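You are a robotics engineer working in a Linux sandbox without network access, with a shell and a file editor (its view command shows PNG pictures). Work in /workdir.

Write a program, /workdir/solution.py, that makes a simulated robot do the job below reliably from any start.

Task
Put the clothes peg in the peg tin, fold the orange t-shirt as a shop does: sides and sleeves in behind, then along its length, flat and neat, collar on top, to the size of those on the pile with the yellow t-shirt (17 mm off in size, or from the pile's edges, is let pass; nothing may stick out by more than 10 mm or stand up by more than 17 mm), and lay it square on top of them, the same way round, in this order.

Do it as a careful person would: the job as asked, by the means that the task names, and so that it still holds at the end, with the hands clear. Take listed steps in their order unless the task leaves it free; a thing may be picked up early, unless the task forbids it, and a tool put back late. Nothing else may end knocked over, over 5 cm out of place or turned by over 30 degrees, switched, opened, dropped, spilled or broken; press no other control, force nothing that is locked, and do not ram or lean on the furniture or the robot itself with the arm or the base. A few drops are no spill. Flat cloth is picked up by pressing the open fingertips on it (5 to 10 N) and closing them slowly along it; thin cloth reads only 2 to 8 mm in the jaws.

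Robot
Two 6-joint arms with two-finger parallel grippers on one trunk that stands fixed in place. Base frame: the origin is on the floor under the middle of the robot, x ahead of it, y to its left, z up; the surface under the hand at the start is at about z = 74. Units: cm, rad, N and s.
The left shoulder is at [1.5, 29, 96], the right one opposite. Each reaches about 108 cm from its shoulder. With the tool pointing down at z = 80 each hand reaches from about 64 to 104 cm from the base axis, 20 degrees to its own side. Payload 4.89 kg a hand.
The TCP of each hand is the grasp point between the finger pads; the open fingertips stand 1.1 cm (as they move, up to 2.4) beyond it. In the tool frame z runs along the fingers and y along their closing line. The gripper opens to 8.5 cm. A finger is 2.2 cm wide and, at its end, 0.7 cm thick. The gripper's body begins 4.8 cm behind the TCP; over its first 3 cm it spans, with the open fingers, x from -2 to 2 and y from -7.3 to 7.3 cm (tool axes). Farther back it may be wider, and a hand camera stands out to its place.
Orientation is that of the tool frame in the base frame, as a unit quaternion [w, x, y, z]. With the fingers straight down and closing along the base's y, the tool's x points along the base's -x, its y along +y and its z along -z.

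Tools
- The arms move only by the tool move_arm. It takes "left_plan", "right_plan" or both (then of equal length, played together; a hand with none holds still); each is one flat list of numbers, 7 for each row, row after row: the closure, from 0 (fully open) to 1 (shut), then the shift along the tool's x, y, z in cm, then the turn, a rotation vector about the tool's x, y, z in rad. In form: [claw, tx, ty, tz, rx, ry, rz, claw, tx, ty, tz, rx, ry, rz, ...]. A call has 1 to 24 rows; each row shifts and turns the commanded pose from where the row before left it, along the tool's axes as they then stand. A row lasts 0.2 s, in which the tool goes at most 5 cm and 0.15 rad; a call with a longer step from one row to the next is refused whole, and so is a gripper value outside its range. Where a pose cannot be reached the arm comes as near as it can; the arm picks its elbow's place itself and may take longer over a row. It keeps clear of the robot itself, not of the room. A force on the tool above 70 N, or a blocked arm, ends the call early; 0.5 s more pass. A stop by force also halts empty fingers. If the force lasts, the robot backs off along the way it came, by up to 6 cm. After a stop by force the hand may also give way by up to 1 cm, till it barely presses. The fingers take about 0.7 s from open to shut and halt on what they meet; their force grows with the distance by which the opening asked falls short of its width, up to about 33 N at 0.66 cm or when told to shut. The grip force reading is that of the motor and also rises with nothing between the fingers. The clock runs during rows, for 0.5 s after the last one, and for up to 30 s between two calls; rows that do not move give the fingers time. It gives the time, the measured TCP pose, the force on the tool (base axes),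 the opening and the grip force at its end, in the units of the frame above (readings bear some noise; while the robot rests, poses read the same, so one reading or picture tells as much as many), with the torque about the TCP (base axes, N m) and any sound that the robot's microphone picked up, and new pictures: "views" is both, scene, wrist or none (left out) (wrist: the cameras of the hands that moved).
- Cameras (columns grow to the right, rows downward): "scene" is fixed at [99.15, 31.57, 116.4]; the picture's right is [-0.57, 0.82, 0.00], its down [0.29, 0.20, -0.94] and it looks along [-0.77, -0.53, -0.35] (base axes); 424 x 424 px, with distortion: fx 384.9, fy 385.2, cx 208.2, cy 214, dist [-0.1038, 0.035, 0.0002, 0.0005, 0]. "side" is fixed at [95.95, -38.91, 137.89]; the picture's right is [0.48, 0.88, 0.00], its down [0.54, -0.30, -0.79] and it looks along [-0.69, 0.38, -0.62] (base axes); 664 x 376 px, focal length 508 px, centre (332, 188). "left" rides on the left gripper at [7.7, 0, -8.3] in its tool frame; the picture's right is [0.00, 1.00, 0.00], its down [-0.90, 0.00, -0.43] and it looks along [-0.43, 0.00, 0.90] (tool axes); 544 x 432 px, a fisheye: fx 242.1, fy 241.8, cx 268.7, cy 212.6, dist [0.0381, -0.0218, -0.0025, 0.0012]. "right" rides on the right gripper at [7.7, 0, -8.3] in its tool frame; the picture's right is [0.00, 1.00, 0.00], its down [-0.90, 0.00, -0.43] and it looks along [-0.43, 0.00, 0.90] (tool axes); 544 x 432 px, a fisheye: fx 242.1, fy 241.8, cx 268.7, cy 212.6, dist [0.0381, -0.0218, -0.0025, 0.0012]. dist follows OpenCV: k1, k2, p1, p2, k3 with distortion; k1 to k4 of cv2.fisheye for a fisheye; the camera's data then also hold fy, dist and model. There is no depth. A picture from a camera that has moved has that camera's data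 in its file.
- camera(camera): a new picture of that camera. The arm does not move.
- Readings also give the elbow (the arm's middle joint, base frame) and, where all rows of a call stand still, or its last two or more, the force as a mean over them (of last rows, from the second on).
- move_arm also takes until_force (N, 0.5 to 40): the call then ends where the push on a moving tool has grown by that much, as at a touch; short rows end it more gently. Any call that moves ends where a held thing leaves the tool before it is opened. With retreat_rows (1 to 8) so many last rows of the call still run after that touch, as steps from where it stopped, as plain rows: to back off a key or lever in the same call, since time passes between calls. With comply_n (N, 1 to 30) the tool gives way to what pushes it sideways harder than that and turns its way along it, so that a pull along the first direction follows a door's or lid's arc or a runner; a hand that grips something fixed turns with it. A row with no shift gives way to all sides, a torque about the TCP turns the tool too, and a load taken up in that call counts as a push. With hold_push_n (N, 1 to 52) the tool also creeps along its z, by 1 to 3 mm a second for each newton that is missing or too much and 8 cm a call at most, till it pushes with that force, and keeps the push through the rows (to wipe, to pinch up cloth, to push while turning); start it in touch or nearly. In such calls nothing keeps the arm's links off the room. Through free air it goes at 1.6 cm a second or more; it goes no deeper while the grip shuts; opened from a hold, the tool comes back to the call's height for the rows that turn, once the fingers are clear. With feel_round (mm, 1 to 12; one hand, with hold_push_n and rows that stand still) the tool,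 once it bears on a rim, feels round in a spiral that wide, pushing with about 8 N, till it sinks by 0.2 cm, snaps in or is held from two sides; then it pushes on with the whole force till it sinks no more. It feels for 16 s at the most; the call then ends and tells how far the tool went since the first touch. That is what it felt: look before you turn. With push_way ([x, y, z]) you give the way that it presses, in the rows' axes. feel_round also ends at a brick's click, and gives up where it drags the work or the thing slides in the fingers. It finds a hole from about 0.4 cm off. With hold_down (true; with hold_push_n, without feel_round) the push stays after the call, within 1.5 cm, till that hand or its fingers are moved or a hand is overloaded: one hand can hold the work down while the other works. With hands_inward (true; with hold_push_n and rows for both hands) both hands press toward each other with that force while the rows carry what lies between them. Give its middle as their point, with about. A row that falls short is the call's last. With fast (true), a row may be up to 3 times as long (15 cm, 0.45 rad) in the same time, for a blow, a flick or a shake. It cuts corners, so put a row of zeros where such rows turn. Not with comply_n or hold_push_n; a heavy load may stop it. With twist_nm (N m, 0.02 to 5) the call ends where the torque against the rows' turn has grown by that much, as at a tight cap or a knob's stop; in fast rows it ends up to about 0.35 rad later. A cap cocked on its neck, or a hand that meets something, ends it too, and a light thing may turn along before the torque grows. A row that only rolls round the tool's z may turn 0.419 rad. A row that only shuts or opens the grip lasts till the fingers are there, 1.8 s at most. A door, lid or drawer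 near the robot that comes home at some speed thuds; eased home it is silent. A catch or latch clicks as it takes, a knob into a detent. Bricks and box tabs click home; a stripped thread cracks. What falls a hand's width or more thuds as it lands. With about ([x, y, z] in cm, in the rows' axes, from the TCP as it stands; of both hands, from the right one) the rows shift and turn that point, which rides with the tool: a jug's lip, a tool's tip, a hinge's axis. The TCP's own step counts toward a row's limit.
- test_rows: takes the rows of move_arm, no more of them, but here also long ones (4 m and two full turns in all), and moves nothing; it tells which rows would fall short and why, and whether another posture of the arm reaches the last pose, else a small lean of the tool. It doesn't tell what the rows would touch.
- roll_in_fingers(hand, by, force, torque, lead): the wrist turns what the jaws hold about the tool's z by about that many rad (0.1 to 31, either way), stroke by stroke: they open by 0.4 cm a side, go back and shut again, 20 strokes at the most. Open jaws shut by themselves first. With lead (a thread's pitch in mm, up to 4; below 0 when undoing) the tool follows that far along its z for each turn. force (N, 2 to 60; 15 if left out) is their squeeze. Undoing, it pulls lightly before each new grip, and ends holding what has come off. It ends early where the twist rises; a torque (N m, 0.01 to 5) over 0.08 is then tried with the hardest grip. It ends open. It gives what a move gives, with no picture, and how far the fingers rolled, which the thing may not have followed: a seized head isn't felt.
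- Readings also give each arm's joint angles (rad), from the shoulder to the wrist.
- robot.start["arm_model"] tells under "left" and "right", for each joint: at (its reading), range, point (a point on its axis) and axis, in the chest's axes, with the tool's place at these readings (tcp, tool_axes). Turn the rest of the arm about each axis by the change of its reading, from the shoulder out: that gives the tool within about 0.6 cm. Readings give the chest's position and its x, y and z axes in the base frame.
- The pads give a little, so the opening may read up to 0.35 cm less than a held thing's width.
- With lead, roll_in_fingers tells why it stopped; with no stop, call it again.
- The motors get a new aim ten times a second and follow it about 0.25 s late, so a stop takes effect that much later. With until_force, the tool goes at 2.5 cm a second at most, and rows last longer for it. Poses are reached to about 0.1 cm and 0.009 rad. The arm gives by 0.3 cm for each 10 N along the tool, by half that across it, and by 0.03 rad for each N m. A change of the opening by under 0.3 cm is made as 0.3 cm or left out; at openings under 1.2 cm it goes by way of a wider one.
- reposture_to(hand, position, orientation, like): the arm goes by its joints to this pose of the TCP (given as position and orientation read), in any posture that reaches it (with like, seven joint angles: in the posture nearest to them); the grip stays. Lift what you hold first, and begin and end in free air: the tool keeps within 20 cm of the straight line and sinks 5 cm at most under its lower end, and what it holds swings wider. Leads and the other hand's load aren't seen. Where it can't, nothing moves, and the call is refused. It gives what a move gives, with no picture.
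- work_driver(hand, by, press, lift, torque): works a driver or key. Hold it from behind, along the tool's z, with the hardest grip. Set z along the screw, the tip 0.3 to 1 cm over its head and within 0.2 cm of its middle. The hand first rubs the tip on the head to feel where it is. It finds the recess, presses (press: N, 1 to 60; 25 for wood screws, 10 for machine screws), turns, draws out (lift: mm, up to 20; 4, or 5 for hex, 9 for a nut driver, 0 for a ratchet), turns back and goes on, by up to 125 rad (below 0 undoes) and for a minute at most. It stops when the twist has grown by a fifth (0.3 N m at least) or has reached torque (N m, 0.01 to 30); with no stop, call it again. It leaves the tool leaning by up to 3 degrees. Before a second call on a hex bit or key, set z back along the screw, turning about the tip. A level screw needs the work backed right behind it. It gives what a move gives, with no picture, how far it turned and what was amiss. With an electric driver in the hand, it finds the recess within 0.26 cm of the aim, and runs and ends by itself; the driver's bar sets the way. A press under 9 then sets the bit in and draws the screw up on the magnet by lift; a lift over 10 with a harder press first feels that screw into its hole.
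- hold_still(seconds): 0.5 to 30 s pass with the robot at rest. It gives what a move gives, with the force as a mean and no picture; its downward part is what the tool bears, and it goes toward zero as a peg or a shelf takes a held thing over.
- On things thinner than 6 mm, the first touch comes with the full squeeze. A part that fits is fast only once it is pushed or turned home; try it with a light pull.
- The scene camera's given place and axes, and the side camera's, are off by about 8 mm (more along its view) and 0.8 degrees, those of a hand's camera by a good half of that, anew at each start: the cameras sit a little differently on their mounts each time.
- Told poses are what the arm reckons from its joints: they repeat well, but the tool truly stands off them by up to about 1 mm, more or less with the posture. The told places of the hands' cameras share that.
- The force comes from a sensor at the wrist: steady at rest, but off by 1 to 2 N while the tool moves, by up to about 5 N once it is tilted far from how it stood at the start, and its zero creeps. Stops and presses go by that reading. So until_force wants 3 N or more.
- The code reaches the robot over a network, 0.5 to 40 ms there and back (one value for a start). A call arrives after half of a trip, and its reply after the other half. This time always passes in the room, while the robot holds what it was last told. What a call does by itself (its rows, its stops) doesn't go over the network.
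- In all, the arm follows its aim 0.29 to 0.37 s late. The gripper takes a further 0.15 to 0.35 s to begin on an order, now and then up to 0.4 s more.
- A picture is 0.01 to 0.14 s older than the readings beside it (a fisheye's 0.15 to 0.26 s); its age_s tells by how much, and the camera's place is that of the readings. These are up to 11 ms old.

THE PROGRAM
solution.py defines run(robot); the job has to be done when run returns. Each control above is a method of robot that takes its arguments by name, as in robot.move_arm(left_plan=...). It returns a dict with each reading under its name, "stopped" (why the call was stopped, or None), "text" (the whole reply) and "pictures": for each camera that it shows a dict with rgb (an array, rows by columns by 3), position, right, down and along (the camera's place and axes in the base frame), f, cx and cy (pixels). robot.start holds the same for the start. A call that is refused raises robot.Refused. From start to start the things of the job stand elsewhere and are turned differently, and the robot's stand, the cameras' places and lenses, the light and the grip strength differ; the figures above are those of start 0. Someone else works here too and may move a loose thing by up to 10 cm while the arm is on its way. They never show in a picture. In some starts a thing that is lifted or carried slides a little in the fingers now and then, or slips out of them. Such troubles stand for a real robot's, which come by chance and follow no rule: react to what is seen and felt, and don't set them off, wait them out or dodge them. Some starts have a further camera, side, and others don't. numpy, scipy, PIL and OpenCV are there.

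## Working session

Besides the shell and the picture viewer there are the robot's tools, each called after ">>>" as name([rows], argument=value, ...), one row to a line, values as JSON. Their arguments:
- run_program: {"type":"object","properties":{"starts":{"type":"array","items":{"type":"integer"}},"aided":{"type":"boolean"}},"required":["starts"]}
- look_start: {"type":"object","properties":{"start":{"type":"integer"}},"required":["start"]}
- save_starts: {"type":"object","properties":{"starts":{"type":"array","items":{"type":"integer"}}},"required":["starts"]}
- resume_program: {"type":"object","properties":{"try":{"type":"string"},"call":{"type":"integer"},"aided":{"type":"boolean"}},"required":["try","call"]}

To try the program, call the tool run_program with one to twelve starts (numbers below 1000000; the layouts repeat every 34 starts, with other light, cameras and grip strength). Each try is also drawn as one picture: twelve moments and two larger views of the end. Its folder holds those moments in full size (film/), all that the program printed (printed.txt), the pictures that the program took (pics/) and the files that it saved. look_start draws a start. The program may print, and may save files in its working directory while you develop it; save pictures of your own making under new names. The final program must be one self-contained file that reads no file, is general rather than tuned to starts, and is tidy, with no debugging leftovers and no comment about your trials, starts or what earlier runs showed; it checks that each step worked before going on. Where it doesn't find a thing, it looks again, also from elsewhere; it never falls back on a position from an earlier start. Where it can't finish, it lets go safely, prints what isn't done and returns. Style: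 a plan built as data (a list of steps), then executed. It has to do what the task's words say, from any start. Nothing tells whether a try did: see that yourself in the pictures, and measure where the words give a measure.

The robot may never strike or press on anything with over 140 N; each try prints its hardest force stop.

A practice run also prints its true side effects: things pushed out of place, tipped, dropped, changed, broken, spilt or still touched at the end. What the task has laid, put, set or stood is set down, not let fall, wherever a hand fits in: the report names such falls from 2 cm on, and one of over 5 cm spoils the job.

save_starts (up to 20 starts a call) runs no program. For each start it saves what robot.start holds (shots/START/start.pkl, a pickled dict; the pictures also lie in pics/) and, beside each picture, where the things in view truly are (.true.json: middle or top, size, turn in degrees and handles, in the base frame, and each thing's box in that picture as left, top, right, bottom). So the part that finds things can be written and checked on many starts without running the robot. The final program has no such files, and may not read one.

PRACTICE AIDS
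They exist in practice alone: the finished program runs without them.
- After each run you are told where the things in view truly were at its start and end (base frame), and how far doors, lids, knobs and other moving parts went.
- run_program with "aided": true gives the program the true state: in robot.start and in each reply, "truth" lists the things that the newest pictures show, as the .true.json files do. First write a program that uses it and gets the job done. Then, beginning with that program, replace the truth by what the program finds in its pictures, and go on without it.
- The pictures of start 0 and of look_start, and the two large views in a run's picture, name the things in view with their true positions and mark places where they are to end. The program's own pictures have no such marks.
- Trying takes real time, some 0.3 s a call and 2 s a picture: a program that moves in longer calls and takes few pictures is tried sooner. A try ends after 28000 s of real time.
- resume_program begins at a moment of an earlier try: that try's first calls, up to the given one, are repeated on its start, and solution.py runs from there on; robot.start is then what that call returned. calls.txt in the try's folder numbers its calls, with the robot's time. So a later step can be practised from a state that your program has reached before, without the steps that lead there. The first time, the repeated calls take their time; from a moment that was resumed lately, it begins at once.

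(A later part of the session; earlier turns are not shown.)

```bash
cd /workdir; cat src/a_arms.py src/d_handling.py
```

```text
"""Puts the clothes peg in its tin, folds the orange t-shirt as a shop does and lays it on the pile.

Lengths are in cm and in the base frame; angles are in degrees unless said otherwise.
"""
import itertools
from collections import namedtuple

import cv2
import numpy as np
from scipy import ndimage, optimize
from scipy.spatial.transform import Rotation

TABLE = 74.0
UP = np.array([0.0, 0.0, 1.0])


class Trouble(Exception):
    """A step did not work out."""


# ---------------------------------------------------------------- geometry

def norm(v):
    return np.linalg.norm(v, axis=-1)


def unit(v):
    return np.asarray(v, float) / (norm(v) + 1e-12)


def heading(degrees):
    return np.array([np.cos(np.radians(degrees)), np.sin(np.radians(degrees))])


def bearing(v):
    return np.degrees(np.arctan2(v[1], v[0]))


def across(v):
    """The level vector turned a quarter to the left."""
    return np.array([-v[1], v[0]])


def wrap(degrees):
    return (degrees + 180.0) % 360.0 - 180.0


def at(xy, z):
    return np.array([xy[0], xy[1], z], float)


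def turned(rotvec):
    return cv2.Rodrigues(np.asarray(rotvec, float))[0]


def spaced(corners, step):
    """Points along a line through the corners, about a step apart."""
    corners = np.asarray(corners, float)
    return np.vstack([np.linspace(a, b, max(1, round(norm(b - a) / step)), endpoint=False)
                      for a, b in zip(corners, corners[1:])] + [corners[-1:]])


def mirrored(half):
    """The whole of an outline from its left half."""
    half = np.asarray(half, float)
    return np.vstack([half, half[::-1] * (1, -1)])


class Frame:
    """A place and a direction on the table; its coordinates run ahead and to the left."""

    def __init__(self, origin, angle):
        self.origin, self.angle = np.asarray(origin, float), wrap(angle)
        self.ahead = heading(angle)
        self.left = across(self.ahead)

    def world(self, local):
        return self.origin + np.asarray(local, float) @ [self.ahead, self.left]

    def local(self, xy):
        return (np.asarray(xy, float) - self.origin) @ np.transpose([self.ahead, self.left])

    def moved(self, ahead, left=0.0, turn=0.0):
        return Frame(self.world((ahead, left)), self.angle + turn)


# ---------------------------------------------------------------- the arms

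HANDS = ("left", "right")
SIDE = {"left": 1, "right": -1}
OTHER = {"left": "right", "right": "left"}
SHOULDER = {"left": np.array([6.0, 42.0, 96.0]), "right": np.array([6.0, -42.0, 96.0])}
UPPER_ARM, FOREARM, WRIST_OFFSET, WRIST_LINK, HAND_LENGTH = 42.5, 39.2, 13.4, 10.0, 24.2
FINGER_TIP = 2.4                          # how far the nearly shut fingertips stand beyond the TCP
CAMERA = np.array([7.7, 0.0, -10.7])      # from the fingertips, in the tool's axes
FULL_OPENING = 8.5
ROW_SHIFT, ROW_TURN, ROWS_PER_CALL = 4.8, 0.145, 24


def pointing_down(yaw):
    """Tool axes with the fingers down; at yaw 0 they close along y and the camera is on the robot's side."""
    return turned(np.radians(yaw) * UP) @ np.diag([-1.0, 1.0, -1.0])


def leaned(axes, degrees, toward):
    """The tool's axes with the fingers swung toward a level direction."""
    return turned(np.radians(degrees) * np.array([toward[1], -toward[0], 0.0])) @ axes


def yaw_of(axes):
    """The yaw that the tool has once it is stood upright."""
    slant = norm(axes[:2, 2])
    upright = leaned(axes, -np.degrees(np.arctan2(slant, -axes[2, 2])), unit(axes[:2, 2]))
    return bearing(-upright[:2, 0])


def outward_of(hand, xy):
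    return unit(xy[:2] - SHOULDER[hand][:2])


def posture(hand, tip, axes):
    """Spare reach, wrist roll and the wrist's distance from the shoulder's axis for a fingertip pose."""
    wrist = tip - (HAND_LENGTH + FINGER_TIP) * axes[:, 2] - SHOULDER[hand]
    radius = norm(wrist[:2])
    out = heading(bearing(wrist) + SIDE[hand] * np.degrees(np.arcsin(min(1.0, WRIST_OFFSET / radius))))
    link = unit(np.cross(axes[:, 2], at(across(out), 0)))
    inner = wrist - WRIST_LINK * link
    spare = UPPER_ARM + FOREARM - np.hypot(inner[:2] @ out, inner[2])
    return spare, bearing((-link @ axes[:, 0], -link @ axes[:, 1])), radius


def reachable(hand, tip, axes):
    """The pose with the tool leaned as little as it takes to keep the arm from stretching or cramping."""
    for lean in range(0, 76, 2):
        for tried in (leaned(axes, way * lean, outward_of(hand, tip)) for way in (1, -1)):
            spare, _, radius = posture(hand, tip, tried)
            if spare >= 1.8 and radius >= 33:
                return tip, tried
    raise Trouble(f"the {hand} hand does not reach {np.round(tip)}")


class Arms:
    """Moves the fingertips of one or both hands through points of the base frame."""

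    def __init__(self, robot):
        self.robot = robot
        self.reading = robot.start
        self.aim = {hand: self.measured(hand) for hand in HANDS}
        self.opening = {hand: self.width(hand) if self.width(hand) > 1.4 else 0.0 for hand in HANDS}

    def measured(self, hand):
        w, x, y, z = self.reading[hand + "_orientation"]
        axes = Rotation.from_quat([x, y, z, w]).as_matrix()
        return np.array(self.reading[hand + "_position"]) + FINGER_TIP * axes[:, 2], axes

    def tip(self, hand):
        return self.aim[hand][0]

    def axes(self, hand):
        return self.aim[hand][1]

    def width(self, hand):
        return self.reading[hand + "_gripper_width"]

    def force(self, hand):
        return np.array(self.reading.get(hand + "_mean force", self.reading[hand + "_force"]))

    def move(self, paths, step=ROW_SHIFT, rest=0, **options):
        """Plays, for each hand, a list of (tip, axes, opening); what is None or left out stays as it is."""
        states = {hand: [(*self.aim[hand], self.opening[hand])] for hand in paths}
        for points in zip(*paths.values()):
            legs = {}
            for hand, point in zip(paths, points):
                start = states[hand][-1]
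                goal = [old if new is None else new for old, new in zip(start, (*point, None, None, None))]
                legs[hand] = (start, goal, Rotation.from_matrix(start[1].T @ goal[1]).as_rotvec())
            count = int(np.ceil(max(max((norm(b[0] - a[0]) + FINGER_TIP * norm(turn[:2])) / step, norm(turn) / ROW_TURN, 1)
                                    for a, b, turn in legs.values())))
            for hand, (a, b, turn) in legs.items():
                states[hand] += [(a[0] + s * (b[0] - a[0]), a[1] @ turned(s * turn), a[2] + s * (b[2] - a[2]))
                                 for s in np.arange(1, count + 1) / count]
        self.play({hand: chain + chain[-1:] * rest for hand, chain in states.items()}, **options)

    def play(self, states, **options):
        for first in range(0, len(next(iter(states.values()))) - 1, ROWS_PER_CALL):
            parts = {hand: chain[first:first + ROWS_PER_CALL + 1] for hand, chain in states.items()}
            plans = {hand + "_plan": [float(v) for a, b in zip(part, part[1:]) for v in self.row(a, b)]
                     for hand, part in parts.items()}
            try:
                self.reading = self.robot.move_arm(**plans, **options)
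            except self.robot.Refused as refusal:
                raise Trouble(f"a move was refused: {refusal}")
            for hand, part in parts.items():
                self.aim[hand], self.opening[hand] = part[-1][:2], part[-1][2]
            short = "out of reach" in self.reading["text"]
            if short or self.reading["stopped"]:
                self.aim.update({hand: self.measured(hand) for hand in states})
                if short or "until_force" not in options:
                    raise Trouble(f"a move ended early: {self.reading['stopped'] or 'out of reach'}")
                return

    @staticmethod
    def row(a, b):
        shift = (b[0] - FINGER_TIP * b[1][:, 2]) - (a[0] - FINGER_TIP * a[1][:, 2])
        closure = np.clip(1 - b[2] / FULL_OPENING, 0, 1)
        return [closure, *(a[1].T @ shift), *Rotation.from_matrix(a[1].T @ b[1]).as_rotvec()]

    def travel(self, goals, **options):
        """Takes hands through free air to (tip, axes, opening), rolling the way that their wrists allow."""
        paths = {}
        for hand, (tip, axes, *opening) in goals.items():
            here, there = self.aim[hand], (tip, axes)
            roll = posture(hand, *there)[1] - posture(hand, *here)[1]
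            turn = wrap(yaw_of(axes) - yaw_of(here[1]))
            turn += 360 * round((roll - turn) / 360)
            middle = (here[0] + tip) / 2
            middle[2] = max(middle[2], min(max(here[0][2], tip[2]), TABLE + 17))
            slant = (here[1][:2, 2] + axes[:2, 2]) / 2
            halfway = leaned(pointing_down(yaw_of(here[1]) + turn / 2), np.degrees(np.arcsin(norm(slant))), unit(slant))
            paths[hand] = [(*reachable(hand, middle, halfway), *opening), there]
        self.move(paths, **options)

    def picture(self, hand):
        return self.robot.camera(camera=hand)["pictures"][hand]


# ---------------------------------------------------------------- handling cloth

HELD = 0.1   # the least opening that tells of cloth in the jaws

# One fingertip stands on the cloth at the anchor; the other comes from outward of it and sweeps the cloth's end up to it.
Bite = namedtuple("Bite", "anchor outward axes")


def bite(hand, anchor, outward, yaw=None, inward=(0.0, 0.0)):
    """The easiest way to pinch with level fingertips that close as nearly along outward as the arm's reach lets them.

    It prefers the given yaw, and the fingers point toward inward by at least that slant, to leave room for the other hand."""
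    options = []
    for swerve, flip, lean in itertools.product(range(-48, 49, 8), (90, -90), range(-32, 61, 4)):
        turn = bearing(outward) + flip + swerve
        axes = leaned(pointing_down(turn), lean, heading(turn))
        if axes[:2, 2] @ unit(inward) < norm(inward):
            continue
        spare, roll, radius = posture(hand, at(anchor + outward, TABLE + 3.5), axes)
        if spare >= 1.8 and abs(roll) < 155 and radius > 30:
            away = 0 if yaw is None else abs(wrap(turn - yaw))
            options.append((abs(lean) + 1.5 * abs(swerve) + 0.1 * abs(roll) + 0.3 * away, axes))
    if not options:
        raise Trouble(f"the {hand} hand cannot pinch at {np.round(anchor)}")
    return Bite(anchor, outward, min(options, key=lambda option: option[0])[1])


def pinch(arms, bites, opening, thickness=0.2, push=4.5):
    """Presses the open fingertips on the cloth, closes them along it and checks that they hold it."""
    spots, sweeps = {}, {}
    for hand, (anchor, outward, axes) in bites.items():
        sweeps[hand] = axes[:2, 1] * np.sign(axes[:2, 1] @ outward)
        slant = norm(axes[:2, 2])
        spots[hand] = at(anchor + sweeps[hand] * opening / 2 + unit(axes[:2, 2]) * min(0.8, 3 * slant),
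                         TABLE + thickness + 1.1 * slant)
    arms.travel({hand: (*reachable(hand, spots[hand] + 8 * UP, bites[hand].axes), opening) for hand in bites})
    arms.move({hand: [(spots[hand] + 3.5 * UP, bites[hand].axes)] for hand in bites}, rest=1)
    unloaded = {hand: arms.force(hand)[2] for hand in bites}
    arms.move({hand: [(spots[hand] - 0.1 * UP,)] for hand in bites}, step=0.5, until_force=6)
    for _ in range(16):
        felt = {hand: arms.force(hand)[2] - unloaded[hand] for hand in bites}
        if all(abs(force - push) < 1.8 for force in felt.values()):
            break
        arms.move({hand: [(arms.tip(hand) + UP * (-0.25 if force < 1 else min((force - push) / 28, 0.5)),)]
                   for hand, force in felt.items()}, rest=1)
    rise = 0.02 * opening + 0.006 * opening ** 2   # the fingertips reach farther as they close
    widths = [*np.linspace(opening, 1.3, max(2, round(opening / 0.8)))[1:], 0.0]
    arms.move({hand: [(arms.tip(hand) + (1 - width / opening) * at(-sweeps[hand] * (opening - 0.3) / 2, rise), None, width)
                      for width in widths] for hand in bites}, rest=3)
    check_held(arms, bites)


def check_held(arms, hands):
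    for hand in hands:
        if arms.width(hand) < HELD:
            raise Trouble(f"the {hand} hand does not hold the cloth")


def let_go(arms, brushes, opening=2.6):
    """Opens the fingers and takes them away, first by a brush that lays the pinched end of the cloth down."""
    starts = {hand: arms.tip(hand) + UP * abs(arms.axes(hand)[2, 1]) * opening / 2 for hand in brushes}
    arms.move({hand: [(starts[hand], None, opening)] for hand in brushes})
    arms.move({hand: [reachable(hand, starts[hand] + brush + rise * UP, arms.axes(hand)) for rise in (0, 7)]
               for hand, brush in brushes.items()}, step=3)


class Span:
    """Both hands as they hold the cloth: the two ends of a level bar, which is moved by a frame on its middle."""

    def __init__(self, arms, inward=0):
        left, right = (arms.tip(hand)[:2] for hand in HANDS)
        self.arms, self.inward = arms, inward
        self.frame = Frame((left + right) / 2, bearing(left - right) - 90)
        self.half = norm(left - right) / 2
        self.yaws = {hand: yaw_of(arms.axes(hand)) - self.frame.angle for hand in HANDS}

    def pose(self, hand, frame, z):
        axes = leaned(pointing_down(self.yaws[hand] + frame.angle), self.inward, -SIDE[hand] * frame.left)
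        return reachable(hand, at(frame.world((0, SIDE[hand] * self.half)), z), axes)

    def move(self, stations, **options):
        """Goes through a list of (frame, height)."""
        self.arms.move({hand: [self.pose(hand, *station) for station in stations] for hand in HANDS}, **options)
        self.frame, self.z = stations[-1]
        check_held(self.arms, HANDS)

    def tauten(self, most, pull=1.2):
        """Takes the hands apart till the cloth between them pulls, or to a half spacing of most."""
        def tension():
            self.move([(self.frame, self.z)], rest=2)
            return (self.arms.force("right") - self.arms.force("left"))[:2] @ self.frame.left / 2

        slack = tension()
        while self.half < most:
            self.half += 0.3
            if tension() - slack > pull:
                break
```

```bash
cd /workdir; cat src/e_table.py; cat dev/tail.py dev/x1.py dev/mk.sh
```

```text
# ---------------------------------------------------------------- the work table

class Bench:
    """The arms with their cameras, and what they have found out about the table."""

    def __init__(self, robot):
        self.arms = Arms(robot)
        self.mounts = {hand: np.zeros(6) for hand in HANDS}
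        self.shirt = np.mean([self.arms.tip(hand)[:2] for hand in HANDS], 0)   # where it was last seen or laid
        self.edge = Frame(self.shirt - (22, 0), 0)
        self.peg = self.tin = self.pile = None
        self.axis = None                                                       # the shirt's frame, once it lies flat
        self.area = self.free = None

    def view(self, hand):
        return View(self.arms.picture(hand), self.mounts[hand], self.arms.width(hand) > FULL_OPENING - 0.5)

    def colours(self, view, grid, z):
        return Colours(view, self.edge, grid, z)

    def parked(self, hand, target):
        """A pose off to the hand's own side, out of the other's way and view."""
        y = SIDE[hand] * max(SIDE[hand] * target[1] + 42, 8)
        return reachable(hand, at((np.clip(target[0] - 10, 48, 62), y), TABLE + 30), pointing_down(-15 * SIDE[hand]))

    def look(self, hand, target, height=48, yaw=0, opening=FULL_OPENING, park=True):
        """A view from so high over the target, or from as near to that as the arm gets."""
        outward = outward_of(hand, target)
        for back in sorted(range(-30, 70, 3), key=abs):
            axes = leaned(pointing_down(yaw), np.degrees(np.arctan2(back, height)), outward)
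            tip = at(target - back * outward - 0.15 * height * heading(yaw), TABLE + height) - axes @ CAMERA
            spare, roll, radius = posture(hand, tip, axes)
            if spare > 1.8 and radius > 33 and abs(roll) < 165:
                break
        else:
            raise Trouble(f"the {hand} camera does not get over {np.round(target)}")
        goals = {hand: (tip, axes, opening)}
        if park:
            goals[OTHER[hand]] = self.parked(OTHER[hand], target)
        self.arms.travel(goals, rest=1)
        return self.view(hand)

    def nearer_hand(self, xy):
        return min(HANDS, key=lambda hand: norm(xy - SHOULDER[hand][:2]))

    def search(self, finder, near, what, height=48, hand=None):
        """What a finder makes of a view near a place; where it finds nothing, it gets views from elsewhere."""
        for offset, yaw in (((0, 0), 0), ((0, 0), 70), ((0, 16), 0), ((0, -16), 0), ((14, 0), 0), ((-10, 0), -70)):
            target = near + offset
            found = finder(self.look(hand or self.nearer_hand(target), target, height, yaw))
            if found is not None:
                return found
            height, hand = 48, None
        raise Trouble(f"the {what} is not to be seen")

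    def see_shirt(self, z=TABLE + 0.4):
        """The whole of the shirt's silhouette."""
        def finder(view):
            colours = self.colours(view, Grid(self.shirt, 40, 5), z)
            shape = find_shirt(colours, self.shirt)
            if shape is not None:
                self.shirt = shape.centre
                self.note_free(view)
                if not (colours.grid.grown(shape.mask, 0.6) & ~colours.valid).any():
                    return shape
            return None

        return self.search(finder, self.shirt, "orange shirt", 50, "right")

    def see_pile(self):
        def finder(view):
            return find_pile([self.colours(view, Grid(self.pile.frame.origin, 32, 6), self.pile.top - 0.8)], self.pile)

        self.pile = self.search(finder, self.pile.frame.origin, "pile", 42)

    def note_free(self, view):
        """Brings the map of the bare table top up to date where a view shows it."""
        colours = self.colours(view, self.area, TABLE)
        seen = colours.valid & colours.on_table & (norm(self.area.places - view.position[:2]) < 1.25 * (view.position[2] - TABLE))
        shirt = find_shirt(colours, self.shirt)
        taken = self.area.opened(~colours.bare(), 0.5)
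        if shirt is not None:
            taken &= ~self.area.grown(shirt.mask, 2)
        self.free[seen] = ~taken[seen]

    def room_for(self, footprint, grips, angles, edge_gap, margin=3.0):
        """The frame in which a footprint, given by its left half, lies best on the bare table, with the (hand, point) grips in easy reach."""
        footprint = np.vstack([spaced(footprint, 4) * (1, share) for share in np.linspace(-1, 1, 6)])
        pile = (np.abs(self.pile.frame.local(self.area.places)) < (self.pile.length / 2, self.pile.width / 2)).all(-1)
        clearance = self.area.depth(self.free & ~pile | (self.edge.local(self.area.places)[..., 0] < 1))
        origins = self.edge.world(np.reshape(np.stack(np.meshgrid(np.arange(-8, 30, 1.0), np.arange(-44, 30, 1.5)), -1), (-1, 2)))
        options = []
        for angle in angles:
            turn = Frame((0, 0), self.edge.angle + angle)
            points = origins[:, None] + turn.world(footprint)
            cost = 4 * np.maximum(0, margin - self.area.sample(clearance, points).min(1)) ** 2
            cost += 2 * (self.edge.local(points)[..., 0].min(1) - edge_gap) ** 2 + 0.004 * (angle - angles[0]) ** 2
            for hand, point in grips:
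                distance = norm(origins + turn.world(point) - SHOULDER[hand][:2])
                cost += 0.002 * np.maximum(0, distance - 70) ** 2 + 0.15 * np.maximum(0, distance - 92) ** 2
            options.append((cost.min(), Frame(origins[cost.argmin()], turn.angle)))
        return min(options, key=lambda option: option[0])[1]

# ================= dev harness
import os, pickle, time, sys, traceback
LOG=open('log.txt','a',buffering=1)
def log(*a): print(*a,file=LOG)
def variant(tag):
    os.makedirs('/tmp/var',exist_ok=True)
    for i in range(99):
        try: os.mkdir(f'/tmp/var/{tag}{i}'); return i
        except FileExistsError: pass
def r1(x,n=1): return np.round(np.asarray(x,float),n).tolist()
def fmt(x):
    if isinstance(x,Frame): return f'F({r1(x.origin)},{x.angle:.1f})'
    if isinstance(x,Pile): return f'P({fmt(x.frame)},{r1(x[1:])})'
    if isinstance(x,Shape): return f'S({r1(x.centre)},{x.area:.0f}{",UP" if x.face_up else ""})'
    if isinstance(x,Bite): return f'B({r1(x.anchor)},out{bearing(x.outward):.0f},yaw{yaw_of(x.axes):.0f},lean{np.degrees(np.arccos(-x.axes[2,2])):.0f})'
    if isinstance(x,np.ndarray): return str(r1(x,2)) if x.size<13 else ''
    if isinstance(x,dict): return '{'+' '.join(f'{k[0]}:{fmt(v)}' for k,v in x.items())+'}'
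    if isinstance(x,(tuple,list)): return '('+' '.join(map(fmt,x))+')' if len(x)<5 else ''
    if isinstance(x,(float,np.floating)): return f'{x:.2f}'
    if isinstance(x,(str,int,bool,np.bool_,type(None))): return str(x)
    return ''
class Spy:
    def __init__(s,r): s.r=r; s.start=r.start; s.Refused=r.Refused; s.n=0; s.last=r.start; s.truth={}; s.note(r.start); s.k=0; s.stack=[]; s.bench=None
    def note(s,r):
        for t in r.get('truth') or []:
            if 'centre' in t: s.truth[t['name']]=t
        if 'left_position' in r: s.last=r
    def __getattr__(s,name):
        def f(**kw):
            r=getattr(s.r,name)(**kw); s.note(r)
            if name!='test_rows': s.n+=1
            for l in r['text'].split('\n'):
                if l and not l.startswith(('clock','left_','right_','chest','left joints','right joints','pictures','stops so far')) and name!='camera': log('TXT',s.n,l[:200])
            if name=='camera':
                p=dict(r['pictures'][kw['camera']]); s.k+=1; tag='-'.join(x[:11] for x in s.stack[:2]); f=f"p{s.k:02d}_{tag}_{kw['camera'][0]}"
                p['truth']=dict(s.truth); p['reading']={k:v for k,v in s.last.items() if k not in('pictures','text','truth','arm_model')}
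                b=s.bench;p['mount']=b.mounts.get(kw['camera']);p['edge']=(b.edge.origin,b.edge.angle);p['shirt']=b.shirt;p['axis']=b.axis and (b.axis.origin,b.axis.angle)
                p['rgb']=cv2.imencode('.png',p['rgb'])[1];pickle.dump(p,open(f+'.pkl','wb'));log('  '*len(s.stack),'pic',f)
            return r
        return f
    def show(s):
        r=s.last;t=s.truth.get('orange t-shirt')
        return ' '.join(f"{h[0]}:z{r[h+'_position'][2]-2.4:.1f} w{r[h+'_gripper_width']}" for h in HANDS)+(f" T{t['own_corners']} n{t['neck']} top{t['top_z']} o{t['lies_open']}".replace(', ',',') if t else '')
SPY=None
def traced(f,quiet=False):
    def g(*a,**k):
        if not quiet: log('  '*len(SPY.stack)+f'[{SPY.n}] {SPY.last["clock"]}s',f.__name__,*[x for x in map(fmt,a) if x]);SPY.stack.append(f.__name__)
        try: r=f(*a,**k)
        except Trouble as e: log('  '*len(SPY.stack),'TROUBLE in',f.__name__,e);raise
        finally:
            if not quiet: SPY.stack.pop()
        if quiet: log('  '*len(SPY.stack),f.__name__,'->',fmt(r))
        elif f.__name__ in('pinch','let_go'): log('  '*len(SPY.stack),'   ',SPY.show())
        elif f.__name__=='tauten': log('  '*len(SPY.stack),'    half',round(a[0].half,2))
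        return r
    g.__name__=f.__name__;g.__doc__=f.__doc__;return g
def trace(robot):
    global SPY
    SPY=Spy(robot);G=globals()
    if G.get('_traced'): return SPY
    G['_traced']=1
    for n in LOUD:
        if n in G: G[n]=traced(G[n])
    for n in QUIET:
        if n in G: G[n]=traced(G[n],True)
    Span.tauten=traced(Span.tauten);Bench.room_for=traced(Bench.room_for,True);Bench.see_shirt=traced(Bench.see_shirt,True)
    init=Bench.__init__
    def init2(s,r): init(s,r);SPY.bench=s
    Bench.__init__=init2
    return SPY
LOUD='survey put_peg_in_tin take_peg spread_shirt stretch_out lay_by_hem swap_hem smooth_sleeves fold_sides fold_over fold_length lay_on_pile pinch let_go recover inspect'.split()
QUIET='calibrated_mounts find_edge find_tin find_peg find_pile find_flat_shirt peg_is_in_tin loose_end straightened refitted sleeve_end'.split()
def snapshot(b):
    pickle.dump({k:((v.origin,v.angle) if isinstance(v,Frame) else ((v.frame.origin,v.frame.angle),*v[1:]) if isinstance(v,Pile) else v) for k,v in vars(b).items() if k not in('arms','area')}|{'area':b.area and (b.area.origin+70)},open(f'state{SPY.n:03d}.st','wb'))
def restore(b,f):
    for k,v in pickle.load(open(f,'rb')).items():
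        setattr(b,k,v if v is None else Frame(*v) if k in('edge','peg','axis') else Pile(Frame(*v[0]),*v[1:]) if k=='pile' else Grid(v,70,2) if k=='area' else v)
def measure(b,view):
    T=SPY.truth;t=T['folded yellow t-shirt'];F=Frame(t['centre'][:2],t['yaw']+90);s=find_shirt(b.colours(view,Grid(F.origin,22,8),79.2),F.origin);loc=F.local(s.outline)
    H=half_widths(s,F,[-8,-4,0,4,7]);back=[F.local(s.edge(F.world((0,a)),-F.ahead))[0] for a in(6,0,-6)];front=[loc[w*loc[:,1]>0,0].max() for w in(1,-1)]
    o=T['orange t-shirt'];m=f"x {loc[:,0].min():.1f}..{loc[:,0].max():.1f} y {loc[:,1].min():.1f}..{loc[:,1].max():.1f} size {np.ptp(loc[:,0]):.1f}x{np.ptp(loc[:,1]):.1f} top {o['top_z']} mean {o['centre'][2]}"
    print(m);log('MEASURE',m,'| L',r1(H[:,0]),'R',r1(H[:,1]),'back',r1(back),'front',r1(front),'corners',r1(F.local(np.array(o['corners'])[:,:2])),'own',r1(F.local(np.array(o['own_corners'])[:,:2])),'neck',r1(F.local(o['neck'][:2])))
def sidelook(b,c,h,ang,d=26,z=81.5):
    ax=leaned(pointing_down(ang),45,heading(ang));tip=at(c-d*heading(ang),z)-ax@CAMERA
    b.arms.travel({h:(*(tip+12*UP,ax),8.5),OTHER[h]:b.parked(OTHER[h],c)});b.arms.move({h:[(tip,)]},rest=1);b.view(h);b.arms.move({h:[(tip+12*UP,)]})
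def endlook(b,side=False):
    SPY.stack=['end'];c=b.pile.frame;h=b.nearer_hand(c.origin);measure(b,b.look(h,c.origin,40,0))
    if side: sidelook(b,c.origin,'right',90+c.angle)
def resumed(robot,run,state,shirt=None,axis=None):
    b=Bench(trace(robot));restore(b,f'/workdir/runs/{run}/state{state:03d}.st')
    if shirt is not None: b.shirt=np.array(shirt,float)
    if axis is not None: b.axis=Frame(*axis)
    log(time.time());return b
def guarded(f):
    def run(robot):
        try: f(robot)
        except Exception as e: log(traceback.format_exc());print('FAILED',repr(e))
        log(time.time())
    return run
VAR=[dict(HEM_EASE=e,CREASE=c) for c in (((0,8.6),(14,8.8),(42.6,7.7)),((0,7.8),(14,8.5),(42.6,7.7))) for e in (.5,.8,1.1)]
def run(robot):
    k=variant('x1b_');V=VAR[k%len(VAR)];globals().update(V);log('variant',k,V,time.time());print('variant',k)
    b=Bench(trace(robot))
    try:
        for s in PLAN: globals()[s.__name__](b);snapshot(b)
        endlook(b)
    except Exception as e: log(traceback.format_exc());print('FAILED',repr(e))
    log(time.time())
cd /workdir; cat src/*.py dev/tail.py "$@" > solution.py; python3 -m py_compile solution.py
```

```bash
cd /workdir; cat src/b_pictures.py src/c_finding.py
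```

```text
# ---------------------------------------------------------------- pictures

class Grid:
    """A square patch of the table as an image: rows run along x, columns along y."""

    def __init__(self, centre, radius, per_cm):
        self.origin = np.asarray(centre, float)[:2] - radius
        self.per_cm = per_cm
        self.size = int(2 * radius * per_cm) + 1
        self.places = self.xy(np.moveaxis(np.indices((self.size, self.size)), 0, -1))

    def xy(self, cells):
        return self.origin + np.asarray(cells, float) / self.per_cm

    def sample(self, image, xy, outside=0.0):
        cells = (np.reshape(xy, (-1, 2)) - self.origin).T * self.per_cm
        return ndimage.map_coordinates(image, cells, output=float, order=1, cval=outside).reshape(np.shape(xy)[:-1])

    def morphed(self, mask, operation, cm):
        side = 2 * int(round(cm * self.per_cm)) + 1
        return cv2.morphologyEx(mask.astype(np.uint8), operation, cv2.getStructuringElement(cv2.MORPH_ELLIPSE, (side, side))) > 0

    def opened(self, mask, cm):
        return self.morphed(mask, cv2.MORPH_OPEN, cm)

    def grown(self, mask, cm):
        return self.morphed(mask, cv2.MORPH_DILATE, cm)

    def usual(self, image, cm):
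        """The median of what lies within so many cm."""
        coarse = ndimage.median_filter(image[::self.per_cm, ::self.per_cm], 2 * int(cm) + 1)
        return cv2.resize(coarse, image.shape)

    def depth(self, mask):
        """The distance to the mask's outline, above zero inside it."""
        return (ndimage.distance_transform_edt(mask) - ndimage.distance_transform_edt(~mask) + 0.5 - mask) / self.per_cm

    def area(self, mask):
        return mask.sum() / self.per_cm ** 2

    def blobs(self, mask, least):
        """The connected parts of at least so many square cm, with their holes filled."""
        labels, _ = ndimage.label(mask)
        sizes = np.bincount(labels.ravel())[1:]
        return [ndimage.binary_fill_holes(labels == i + 1) for i in np.flatnonzero(sizes >= least * self.per_cm ** 2)]

    def outline(self, mask):
        """The mask's outline, anticlockwise."""
        contours, _ = cv2.findContours(mask.astype(np.uint8), cv2.RETR_EXTERNAL, cv2.CHAIN_APPROX_NONE)
        return self.xy(max(contours, key=len)[:, 0, ::-1])


class View:
    """A picture of a hand camera, with the error of its mount (shift and turn, in its own axes) taken out."""

    def __init__(self, picture, mount, fingers_open=True):
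        self.picture, self.fingers_open = picture, fingers_open
        told = np.array([picture["right"], picture["down"], picture["along"]], float).T
        self.position = np.array(picture["position"]) + told @ mount[:3]
        self.axes = told @ turned(mount[3:])

    def plan(self, grid, z):
        """The picture as seen from straight above on the level z, and where neither lens rim nor gripper hides it."""
        p, k = self.picture, self.picture["dist"]
        x, y, depth = np.moveaxis((np.insert(grid.places, 2, z, 2) - self.position) @ self.axes, -1, 0)
        radius = np.hypot(x, y) + 1e-9
        angle = np.minimum(np.arctan2(radius, depth), 1.5)
        scale = angle * np.polyval([k[3], k[2], k[1], k[0], 1.0], angle ** 2) / radius
        right, down = np.float32(p["f"] * x * scale), np.float32(p["fy"] * y * scale)
        image = cv2.remap(p["rgb"], right + np.float32(p["cx"]), down + np.float32(p["cy"]), cv2.INTER_LINEAR)
        fingers = (down > 28) & (np.abs(right) > 73) if self.fingers_open else down > 15
        return image, (np.hypot(right, down) < 262) & (down > 2 - p["cy"]) & (down < 135) & ~fingers

    def onto(self, points, z):
        """Where the rays through points meet the level z."""
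        rays = points - self.position
        return self.position[:2] + rays[..., :2] * (z - self.position[2]) / rays[..., 2:]


def grain_matches(grid, first, second):
    """Spots of the table's grain in two plans: where each shows them, and how sharply in each direction."""
    (a, a_valid), (b, b_valid) = first, second
    half, search = int(3.5 * grid.per_cm), int(2.2 * grid.per_cm)
    rim = half + search
    usable = ndimage.minimum_filter(a_valid & b_valid, 2 * half + 1)
    for r, c in itertools.product(range(rim, grid.size - rim, half), repeat=2):
        if not usable[r, c]:
            continue
        score = cv2.matchTemplate(b[r - rim:r + rim + 1, c - rim:c + rim + 1],
                                  a[r - half:r + half + 1, c - half:c + half + 1], cv2.TM_CCOEFF_NORMED)
        i, j = np.unravel_index(score.argmax(), score.shape)
        if score[i, j] < 0.55 or min(i, j) == 0 or max(i, j) == 2 * search:
            continue
        s = score[i - 1:i + 2, j - 1:j + 2].astype(float)
        twist = (s[0, 2] + s[2, 0] - s[0, 0] - s[2, 2]) / 4
        bend = np.array([[2 * s[1, 1] - s[0, 1] - s[2, 1], twist], [twist, 2 * s[1, 1] - s[1, 0] - s[1, 2]]])
        if np.linalg.eigvalsh(bend)[0] > 0.002:
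            fine = np.linalg.solve(bend, [s[2, 1] - s[0, 1], s[1, 2] - s[1, 0]]) / 2
            yield grid.xy((r, c)), grid.xy(fine + (r + i - search, c + j - search)), np.linalg.cholesky(bend).T


def calibrated_mounts(pictures, centre):
    """The errors of both hand cameras' mounts that make their (hand, picture) of the table agree."""
    grid = Grid(centre, 38, 4)
    views, plans = [View(picture, np.zeros(6)) for _, picture in pictures], []
    for view in views:
        image, valid = view.plan(grid, TABLE)
        grey = np.log(image.astype(np.float32).mean(2) + 8)
        detail = cv2.GaussianBlur(grey, (0, 0), 0.8) - cv2.GaussianBlur(grey, (0, 0), 4)
        steep = norm(grid.places - view.position[:2]) < 1.1 * (view.position[2] - TABLE)
        plans.append((np.clip(detail, -0.05, 0.05), valid & steep))
    pairs = []
    for pair in itertools.combinations(range(len(views)), 2):
        found = [np.array(part) for part in zip(*grain_matches(grid, plans[pair[0]], plans[pair[1]]))]
        if found:
            rays = [(np.insert(xy, 2, TABLE, 1) - views[k].position) @ views[k].axes for k, xy in zip(pair, found)]
            pairs.append((pair, rays, found[2]))

    def misfit(values):
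        mounts = dict(zip(HANDS, values.reshape(2, 6)))
        trial = [View(picture, mounts[hand]) for hand, picture in pictures]
        parts = [0.02 * values / np.tile([0.5, 0.5, 0.5, 0.01, 0.01, 0.01], 2)]
        for pair, rays, weight in pairs:
            a, b = (trial[k].onto(trial[k].position + ray @ trial[k].axes.T, TABLE) for k, ray in zip(pair, rays))
            parts.append(np.einsum("nij,nj->ni", weight, a - b).ravel())
        return np.concatenate(parts)

    values = np.zeros(12)
    for scale in (0.2, 0.06, 0.02):
        values = optimize.least_squares(misfit, values, loss="cauchy", f_scale=scale, x_scale="jac", max_nfev=25).x
    return dict(zip(HANDS, values.reshape(2, 6)))


def tints(image):
    """Redness, yellowness and brightness, on a logarithmic scale."""
    red, green, blue = np.moveaxis(np.log(cv2.GaussianBlur(image.astype(np.float32), (0, 0), 0.7) + 6), -1, 0)
    return np.stack([red - green, green - blue, green], -1)


class Colours:
    """How the colours of a view's plan differ from those of the bare table, whose front edge is given."""

    def __init__(self, view, edge, grid, z):
        wide = Grid(view.position, 32, 1)
        image, valid = view.plan(wide, TABLE)
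        tint = tints(image)[valid & (edge.local(wide.places)[..., 0] > 1)]
        wood = tint[(np.abs(tint[:, :2] - (0.13, 0.33)) < (0.23, 0.33)).all(1) & (tint[:, 2] > 3.8)]
        image, self.valid = view.plan(grid, z)
        reference = np.median(wood, 0) if len(wood) > 50 else (0.15, 0.3, 5.0)
        self.red, self.yellow, self.light = np.moveaxis(tints(image) - reference, -1, 0)
        self.orange = np.minimum(self.red - 0.5 * self.yellow, self.red + 0.05)
        self.on_table = edge.local(grid.places)[..., 0] > 0.3
        self.view, self.grid, self.z = view, grid, z

    def cloth(self):
        """All that is orange, even where glare pales it; its blurred rim counts from half of the strength nearby."""
        faint = self.valid & (self.orange > np.where(self.on_table, 0.065, 0.2))
        nearby = ndimage.maximum_filter(self.orange, int(1.6 * self.grid.per_cm))
        rim = self.grid.grown(self.grid.opened(~faint, 0.6), 0.5)
        return self.grid.opened(faint & ~(rim & (self.orange < 0.45 * nearby)), 0.2)

    def yellow_cloth(self):
        return self.valid & (self.yellow > 0.38) & (self.orange < -0.1)

    def green(self):
        return self.valid & (self.red < -0.33) & (self.yellow > -0.45) & (self.yellow > 0.6 * self.red)

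    def blue(self):
        return self.valid & (self.red < -0.25) & (self.yellow < -0.3)

    def bare(self):
        return (self.red > -0.22) & (self.yellow < 0.42) & (self.light > -1.35) & (self.orange < 0.17)


# ---------------------------------------------------------------- finding things

# The flat shirt: ahead from the middle of its neck toward the hem, and to the left.
SHIRT_LENGTH, BODY_HALF = 42.6, 16.0
NECK_POINT, SHOULDER_POINT, CUFF_TOP, CUFF_BOTTOM, ARMPIT = np.array(
    [(-1.6, 5.5), (2.7, 13.5), (8.5, 23.0), (16.3, 20.0), (15.8, 15.7)])
SHIRT_OUTLINE = mirrored([(0, 0), NECK_POINT, SHOULDER_POINT, CUFF_TOP, CUFF_BOTTOM, ARMPIT, (SHIRT_LENGTH, BODY_HALF)])
# A folded shirt: ahead from its middle toward the collar, and to the left, in halves of its length and width.
FOLDED_OUTLINE = mirrored([(0.88, 0), (0.91, 0.35), (1.0, 0.57), (0.87, 0.68), (0.8, 1.0), (-0.9, 0.95), (-0.98, 0.85), (-1.0, 0)])

Pile = namedtuple("Pile", "frame length width top")


class Shape:
    """The orange shirt's silhouette on the table."""

    def __init__(self, grid, mask, face_up=False):
        self.grid, self.mask, self.face_up = grid, mask, face_up
        self.depths = grid.depth(mask)
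        self.outline = grid.outline(mask)
        self.centre = grid.places[mask].mean(0)
        self.area = grid.area(mask)

    def depth(self, xy):
        return self.grid.sample(self.depths, xy, -10.0)

    def edge(self, start, direction):
        """The last of the cloth along a ray."""
        points = start + np.arange(0, 30, 0.1)[:, None] * direction
        inside = np.flatnonzero(self.depth(points) > 0)
        if not len(inside):
            raise Trouble("the shirt does not lie where it should")
        return points[inside[-1]]

    def fitted(self, frame, model):
        """The frame, moved so that points given in it lie on the outline, and how far inside each then is."""
        def misfit(change):
            return self.depth(frame.moved(*change).world(model))

        change = np.zeros(3)
        for scale in (2.0, 0.4):
            change = optimize.least_squares(misfit, change, loss="cauchy", f_scale=scale, x_scale=(1, 1, 3)).x
        return frame.moved(*change), misfit(change)


def find_shirt(colours, near):
    """The orange thing nearest to a place, or None."""
    grid = colours.grid
    blobs = [blob for blob in grid.blobs(colours.cloth(), 70) if np.percentile(colours.orange[blob], 80) > 0.15]
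    if not blobs:
        return None
    mask = min(blobs, key=lambda blob: np.percentile(norm(grid.places[blob] - near), 20))
    return Shape(grid, mask, grid.area(mask & colours.blue()) > 2.5)


def find_edge(views, shirt):
    """The table's front edge: a frame on it whose ahead points into the table."""
    grid = Grid(shirt - (18, 0), 36, 4)
    steps = []
    for view in views:
        image, valid = view.plan(grid, TABLE)
        step = ndimage.gaussian_filter(tints(image) * (3, 2, 1), (1.2, 2, 0), order=(1, 0, 0))
        steps.append(np.where(ndimage.minimum_filter(valid, 7), np.minimum(norm(step), 0.06), np.nan))
    steps = np.ma.masked_invalid(steps)
    agreed = steps.sum(0).filled(0) / np.maximum(steps.count(0), 4)
    line = spaced([(0, -30), (0, 30)], 0.5)
    frames = [Frame(shirt, angle).moved(-back) for angle in np.arange(-12, 12.1, 1) for back in np.arange(5, 50, 0.25)]
    strengths = np.percentile(grid.sample(agreed, np.array([frame.world(line) for frame in frames])), 35, axis=1)
    backs = np.array([frame.local(shirt)[0] for frame in frames])
    nearest = backs[strengths > 0.6 * strengths.max()].min()
    return frames[np.argmax(strengths * (backs < nearest + 2.5))]


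def find_tin(colours):
    """The middle of the green tin, or None."""
    for blob in colours.grid.blobs(colours.green(), 25):
        middle, sides, _ = cv2.minAreaRect(np.float32(colours.grid.places[blob]))
        if 8.5 < min(sides) and max(sides) < 18:
            return np.array(middle)
    return None


def find_peg(plans, near):
    """A frame on the peg, ahead along it, or None: a short bar, yellower than the table, with plain table on three sides."""
    grid = plans[0].grid
    tans, others = [], []
    for colours in plans:
        shirt = grid.grown(grid.opened(colours.cloth(), 1.3), 0.5)
        other = ~(colours.on_table & colours.bare()) & ~shirt
        tan = np.clip(colours.yellow - grid.usual(colours.yellow, 4.5), 0, 0.2)
        tans.append(np.where(colours.valid, tan * ~shirt * (np.abs(colours.orange) < 0.2) * (colours.light > -1.5), np.nan))
        others.append(np.where(colours.valid, np.where(other, 0.2, tan * ~shirt), np.nan))
    tan, other = (np.float32(np.ma.masked_invalid(layers).mean(0).filled(unseen)) for layers, unseen in ((tans, 0), (others, 0.2)))
    likely = np.exp(-(norm(grid.places - near) / 45) ** 2)
    patch = Grid((0, 0), 8, grid.per_cm)

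    def mean(image, part):
        return cv2.filter2D(image, -1, np.float32(part / part.sum()))

    best, peg = 0.065, None
    for angle in range(-90, 90, 5):
        along, aside = np.moveaxis(Frame((0, 0), angle).local(patch.places), -1, 0)
        round_it = [(np.abs(along) < 4) & (np.abs(way * aside - 2.4) < 0.9) for way in (1, -1)]
        round_it += [(np.abs(way * along - 6) < 1.5) & (np.abs(aside) < 1) for way in (1, -1)]
        second = np.sort([mean(other, part) for part in round_it], 0)[2]
        score = (mean(tan, (np.abs(along) < 3.8) & (np.abs(aside) < 0.9)) - 1.5 * second) * likely
        if score.max() > best:
            best, peg = score.max(), Frame(grid.places[np.unravel_index(score.argmax(), score.shape)], angle)
    return peg


def find_pile(plans, known=None):
    """The yellow shirt on its pile, ahead toward its collar, or None; a known pile gives its size and height."""
    sights, guess = [], None
    for colours in plans:
        grid = colours.grid
        mask = max(grid.blobs(colours.yellow_cloth(), 40), key=np.sum, default=None)
        if mask is None:
            continue
        hidden = grid.grown(~colours.valid | grid.opened(colours.cloth(), 1.8), 0.8)
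        outline = grid.outline(mask)[::3]
        sights.append((colours.view, np.insert(outline[grid.sample(hidden, outline, 1) < 0.5], 2, colours.z, 1)))
        if guess is None or grid.area(mask) > guess[0]:
            guess = grid.area(mask), grid.places[mask].mean(0)
    if sum(len(points) for _, points in sights) < 40:
        return None
    model = Grid((0, 0), 20, 10)
    usual = np.array([21.9, 18.0, TABLE + 4.2] if known is None else known[1:])
    inside = np.zeros((model.size, model.size), np.uint8)
    cv2.fillPoly(inside, [np.int32(np.round((FOLDED_OUTLINE * usual[:2] / 2 - model.origin) * model.per_cm))[:, ::-1]], 1)
    depths = model.depth(inside > 0)

    def misfit(values):
        points = np.vstack([view.onto(seen, values[5] - 0.8) for view, seen in sights])
        local = Frame(values[:2], values[2]).local(points) * usual[:2] / values[3:5]
        return np.append(model.sample(depths, local, -8.0), (values[3:] - usual) * (0.3 if known is None else 30))

    starts = [(*guess[1], angle) for angle in range(0, 360, 45)]
    if known is not None:
        starts = [(*known.frame.origin, known.frame.angle), (*guess[1], known.frame.angle)]
    fit = min((optimize.least_squares(misfit, (*start, *usual), loss="soft_l1", f_scale=0.2, x_scale=(1, 1, 5, 1, 1, 1))
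               for start in starts), key=lambda fit: fit.cost)
    if np.median(np.abs(fit.fun)) > 0.4:
        return None
    return Pile(Frame(fit.x[:2], fit.x[2]), *fit.x[3:])


def find_hem(shape):
    """A frame on the middle of the hem, ahead out of the shirt, or None: a straight end between two square corners."""
    model = spaced([(-10, BODY_HALF), (0, BODY_HALF), (0, -BODY_HALF), (-10, -BODY_HALF)], 1.0)
    corners = cv2.approxPolyDP(np.float32(shape.outline), 1.2, True)[:, 0]
    best, hem = 0.55, None
    for a, b in zip(corners, np.roll(corners, -1, 0)):
        if norm(b - a) > 12:
            side = Frame((a + b) / 2, bearing(b - a) - 90)
            spare = abs(BODY_HALF - norm(b - a) / 2)
            for shift in (0, spare, -spare):
                frame, misfit = shape.fitted(side.moved(0, shift), model)
                close = np.exp(-(misfit / 2.0) ** 2)
                score = min(close[:8].mean(), close[-8:].mean()) * close[8:-8].mean()
                if score > best:
                    best, hem = score, frame
    return hem


def find_flat_shirt(shape):
    """The frame of the shirt if it lies open from hem to neck, else None."""
    hem = find_hem(shape)
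    if hem is None:
        return None
    body = spaced([(22, BODY_HALF), (SHIRT_LENGTH, BODY_HALF), (SHIRT_LENGTH, -BODY_HALF), (22, -BODY_HALF)], 2.0)
    neck = spaced(mirrored([(0, 0), NECK_POINT, (NECK_POINT + SHOULDER_POINT) / 2])[[2, 1, 0, 4, 3]], 0.7)
    frame, misfit = shape.fitted(hem.moved(-SHIRT_LENGTH), np.vstack([body, neck]))
    if np.percentile(np.abs(misfit), 85) > 1.0 or shape.depth(frame.world(spaced([(5, 11), (5, -11)], 2))).min() < 0:
        return None
    return frame


def straightened(shape, frame, stations):
    """The frame, moved onto the middle line of a folded shirt, whose sides are taken at stations along it."""
    for _ in range(2):
        middles = [np.mean([frame.local(shape.edge(frame.world((s, 0)), way * frame.left))[1] for way in (1, -1)])
                   for s in stations]
        slope, offset = np.polyfit(stations, middles, 1)
        frame = frame.moved(0, offset, np.degrees(np.arctan(slope)))
    return frame


def half_widths(shape, frame, stations):
    """How far the cloth reaches to the left and to the right at stations along a frame."""
    return np.array([[way * frame.local(shape.edge(frame.world((s, 0)), way * frame.left))[1] for way in (1, -1)]
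                     for s in stations])
```

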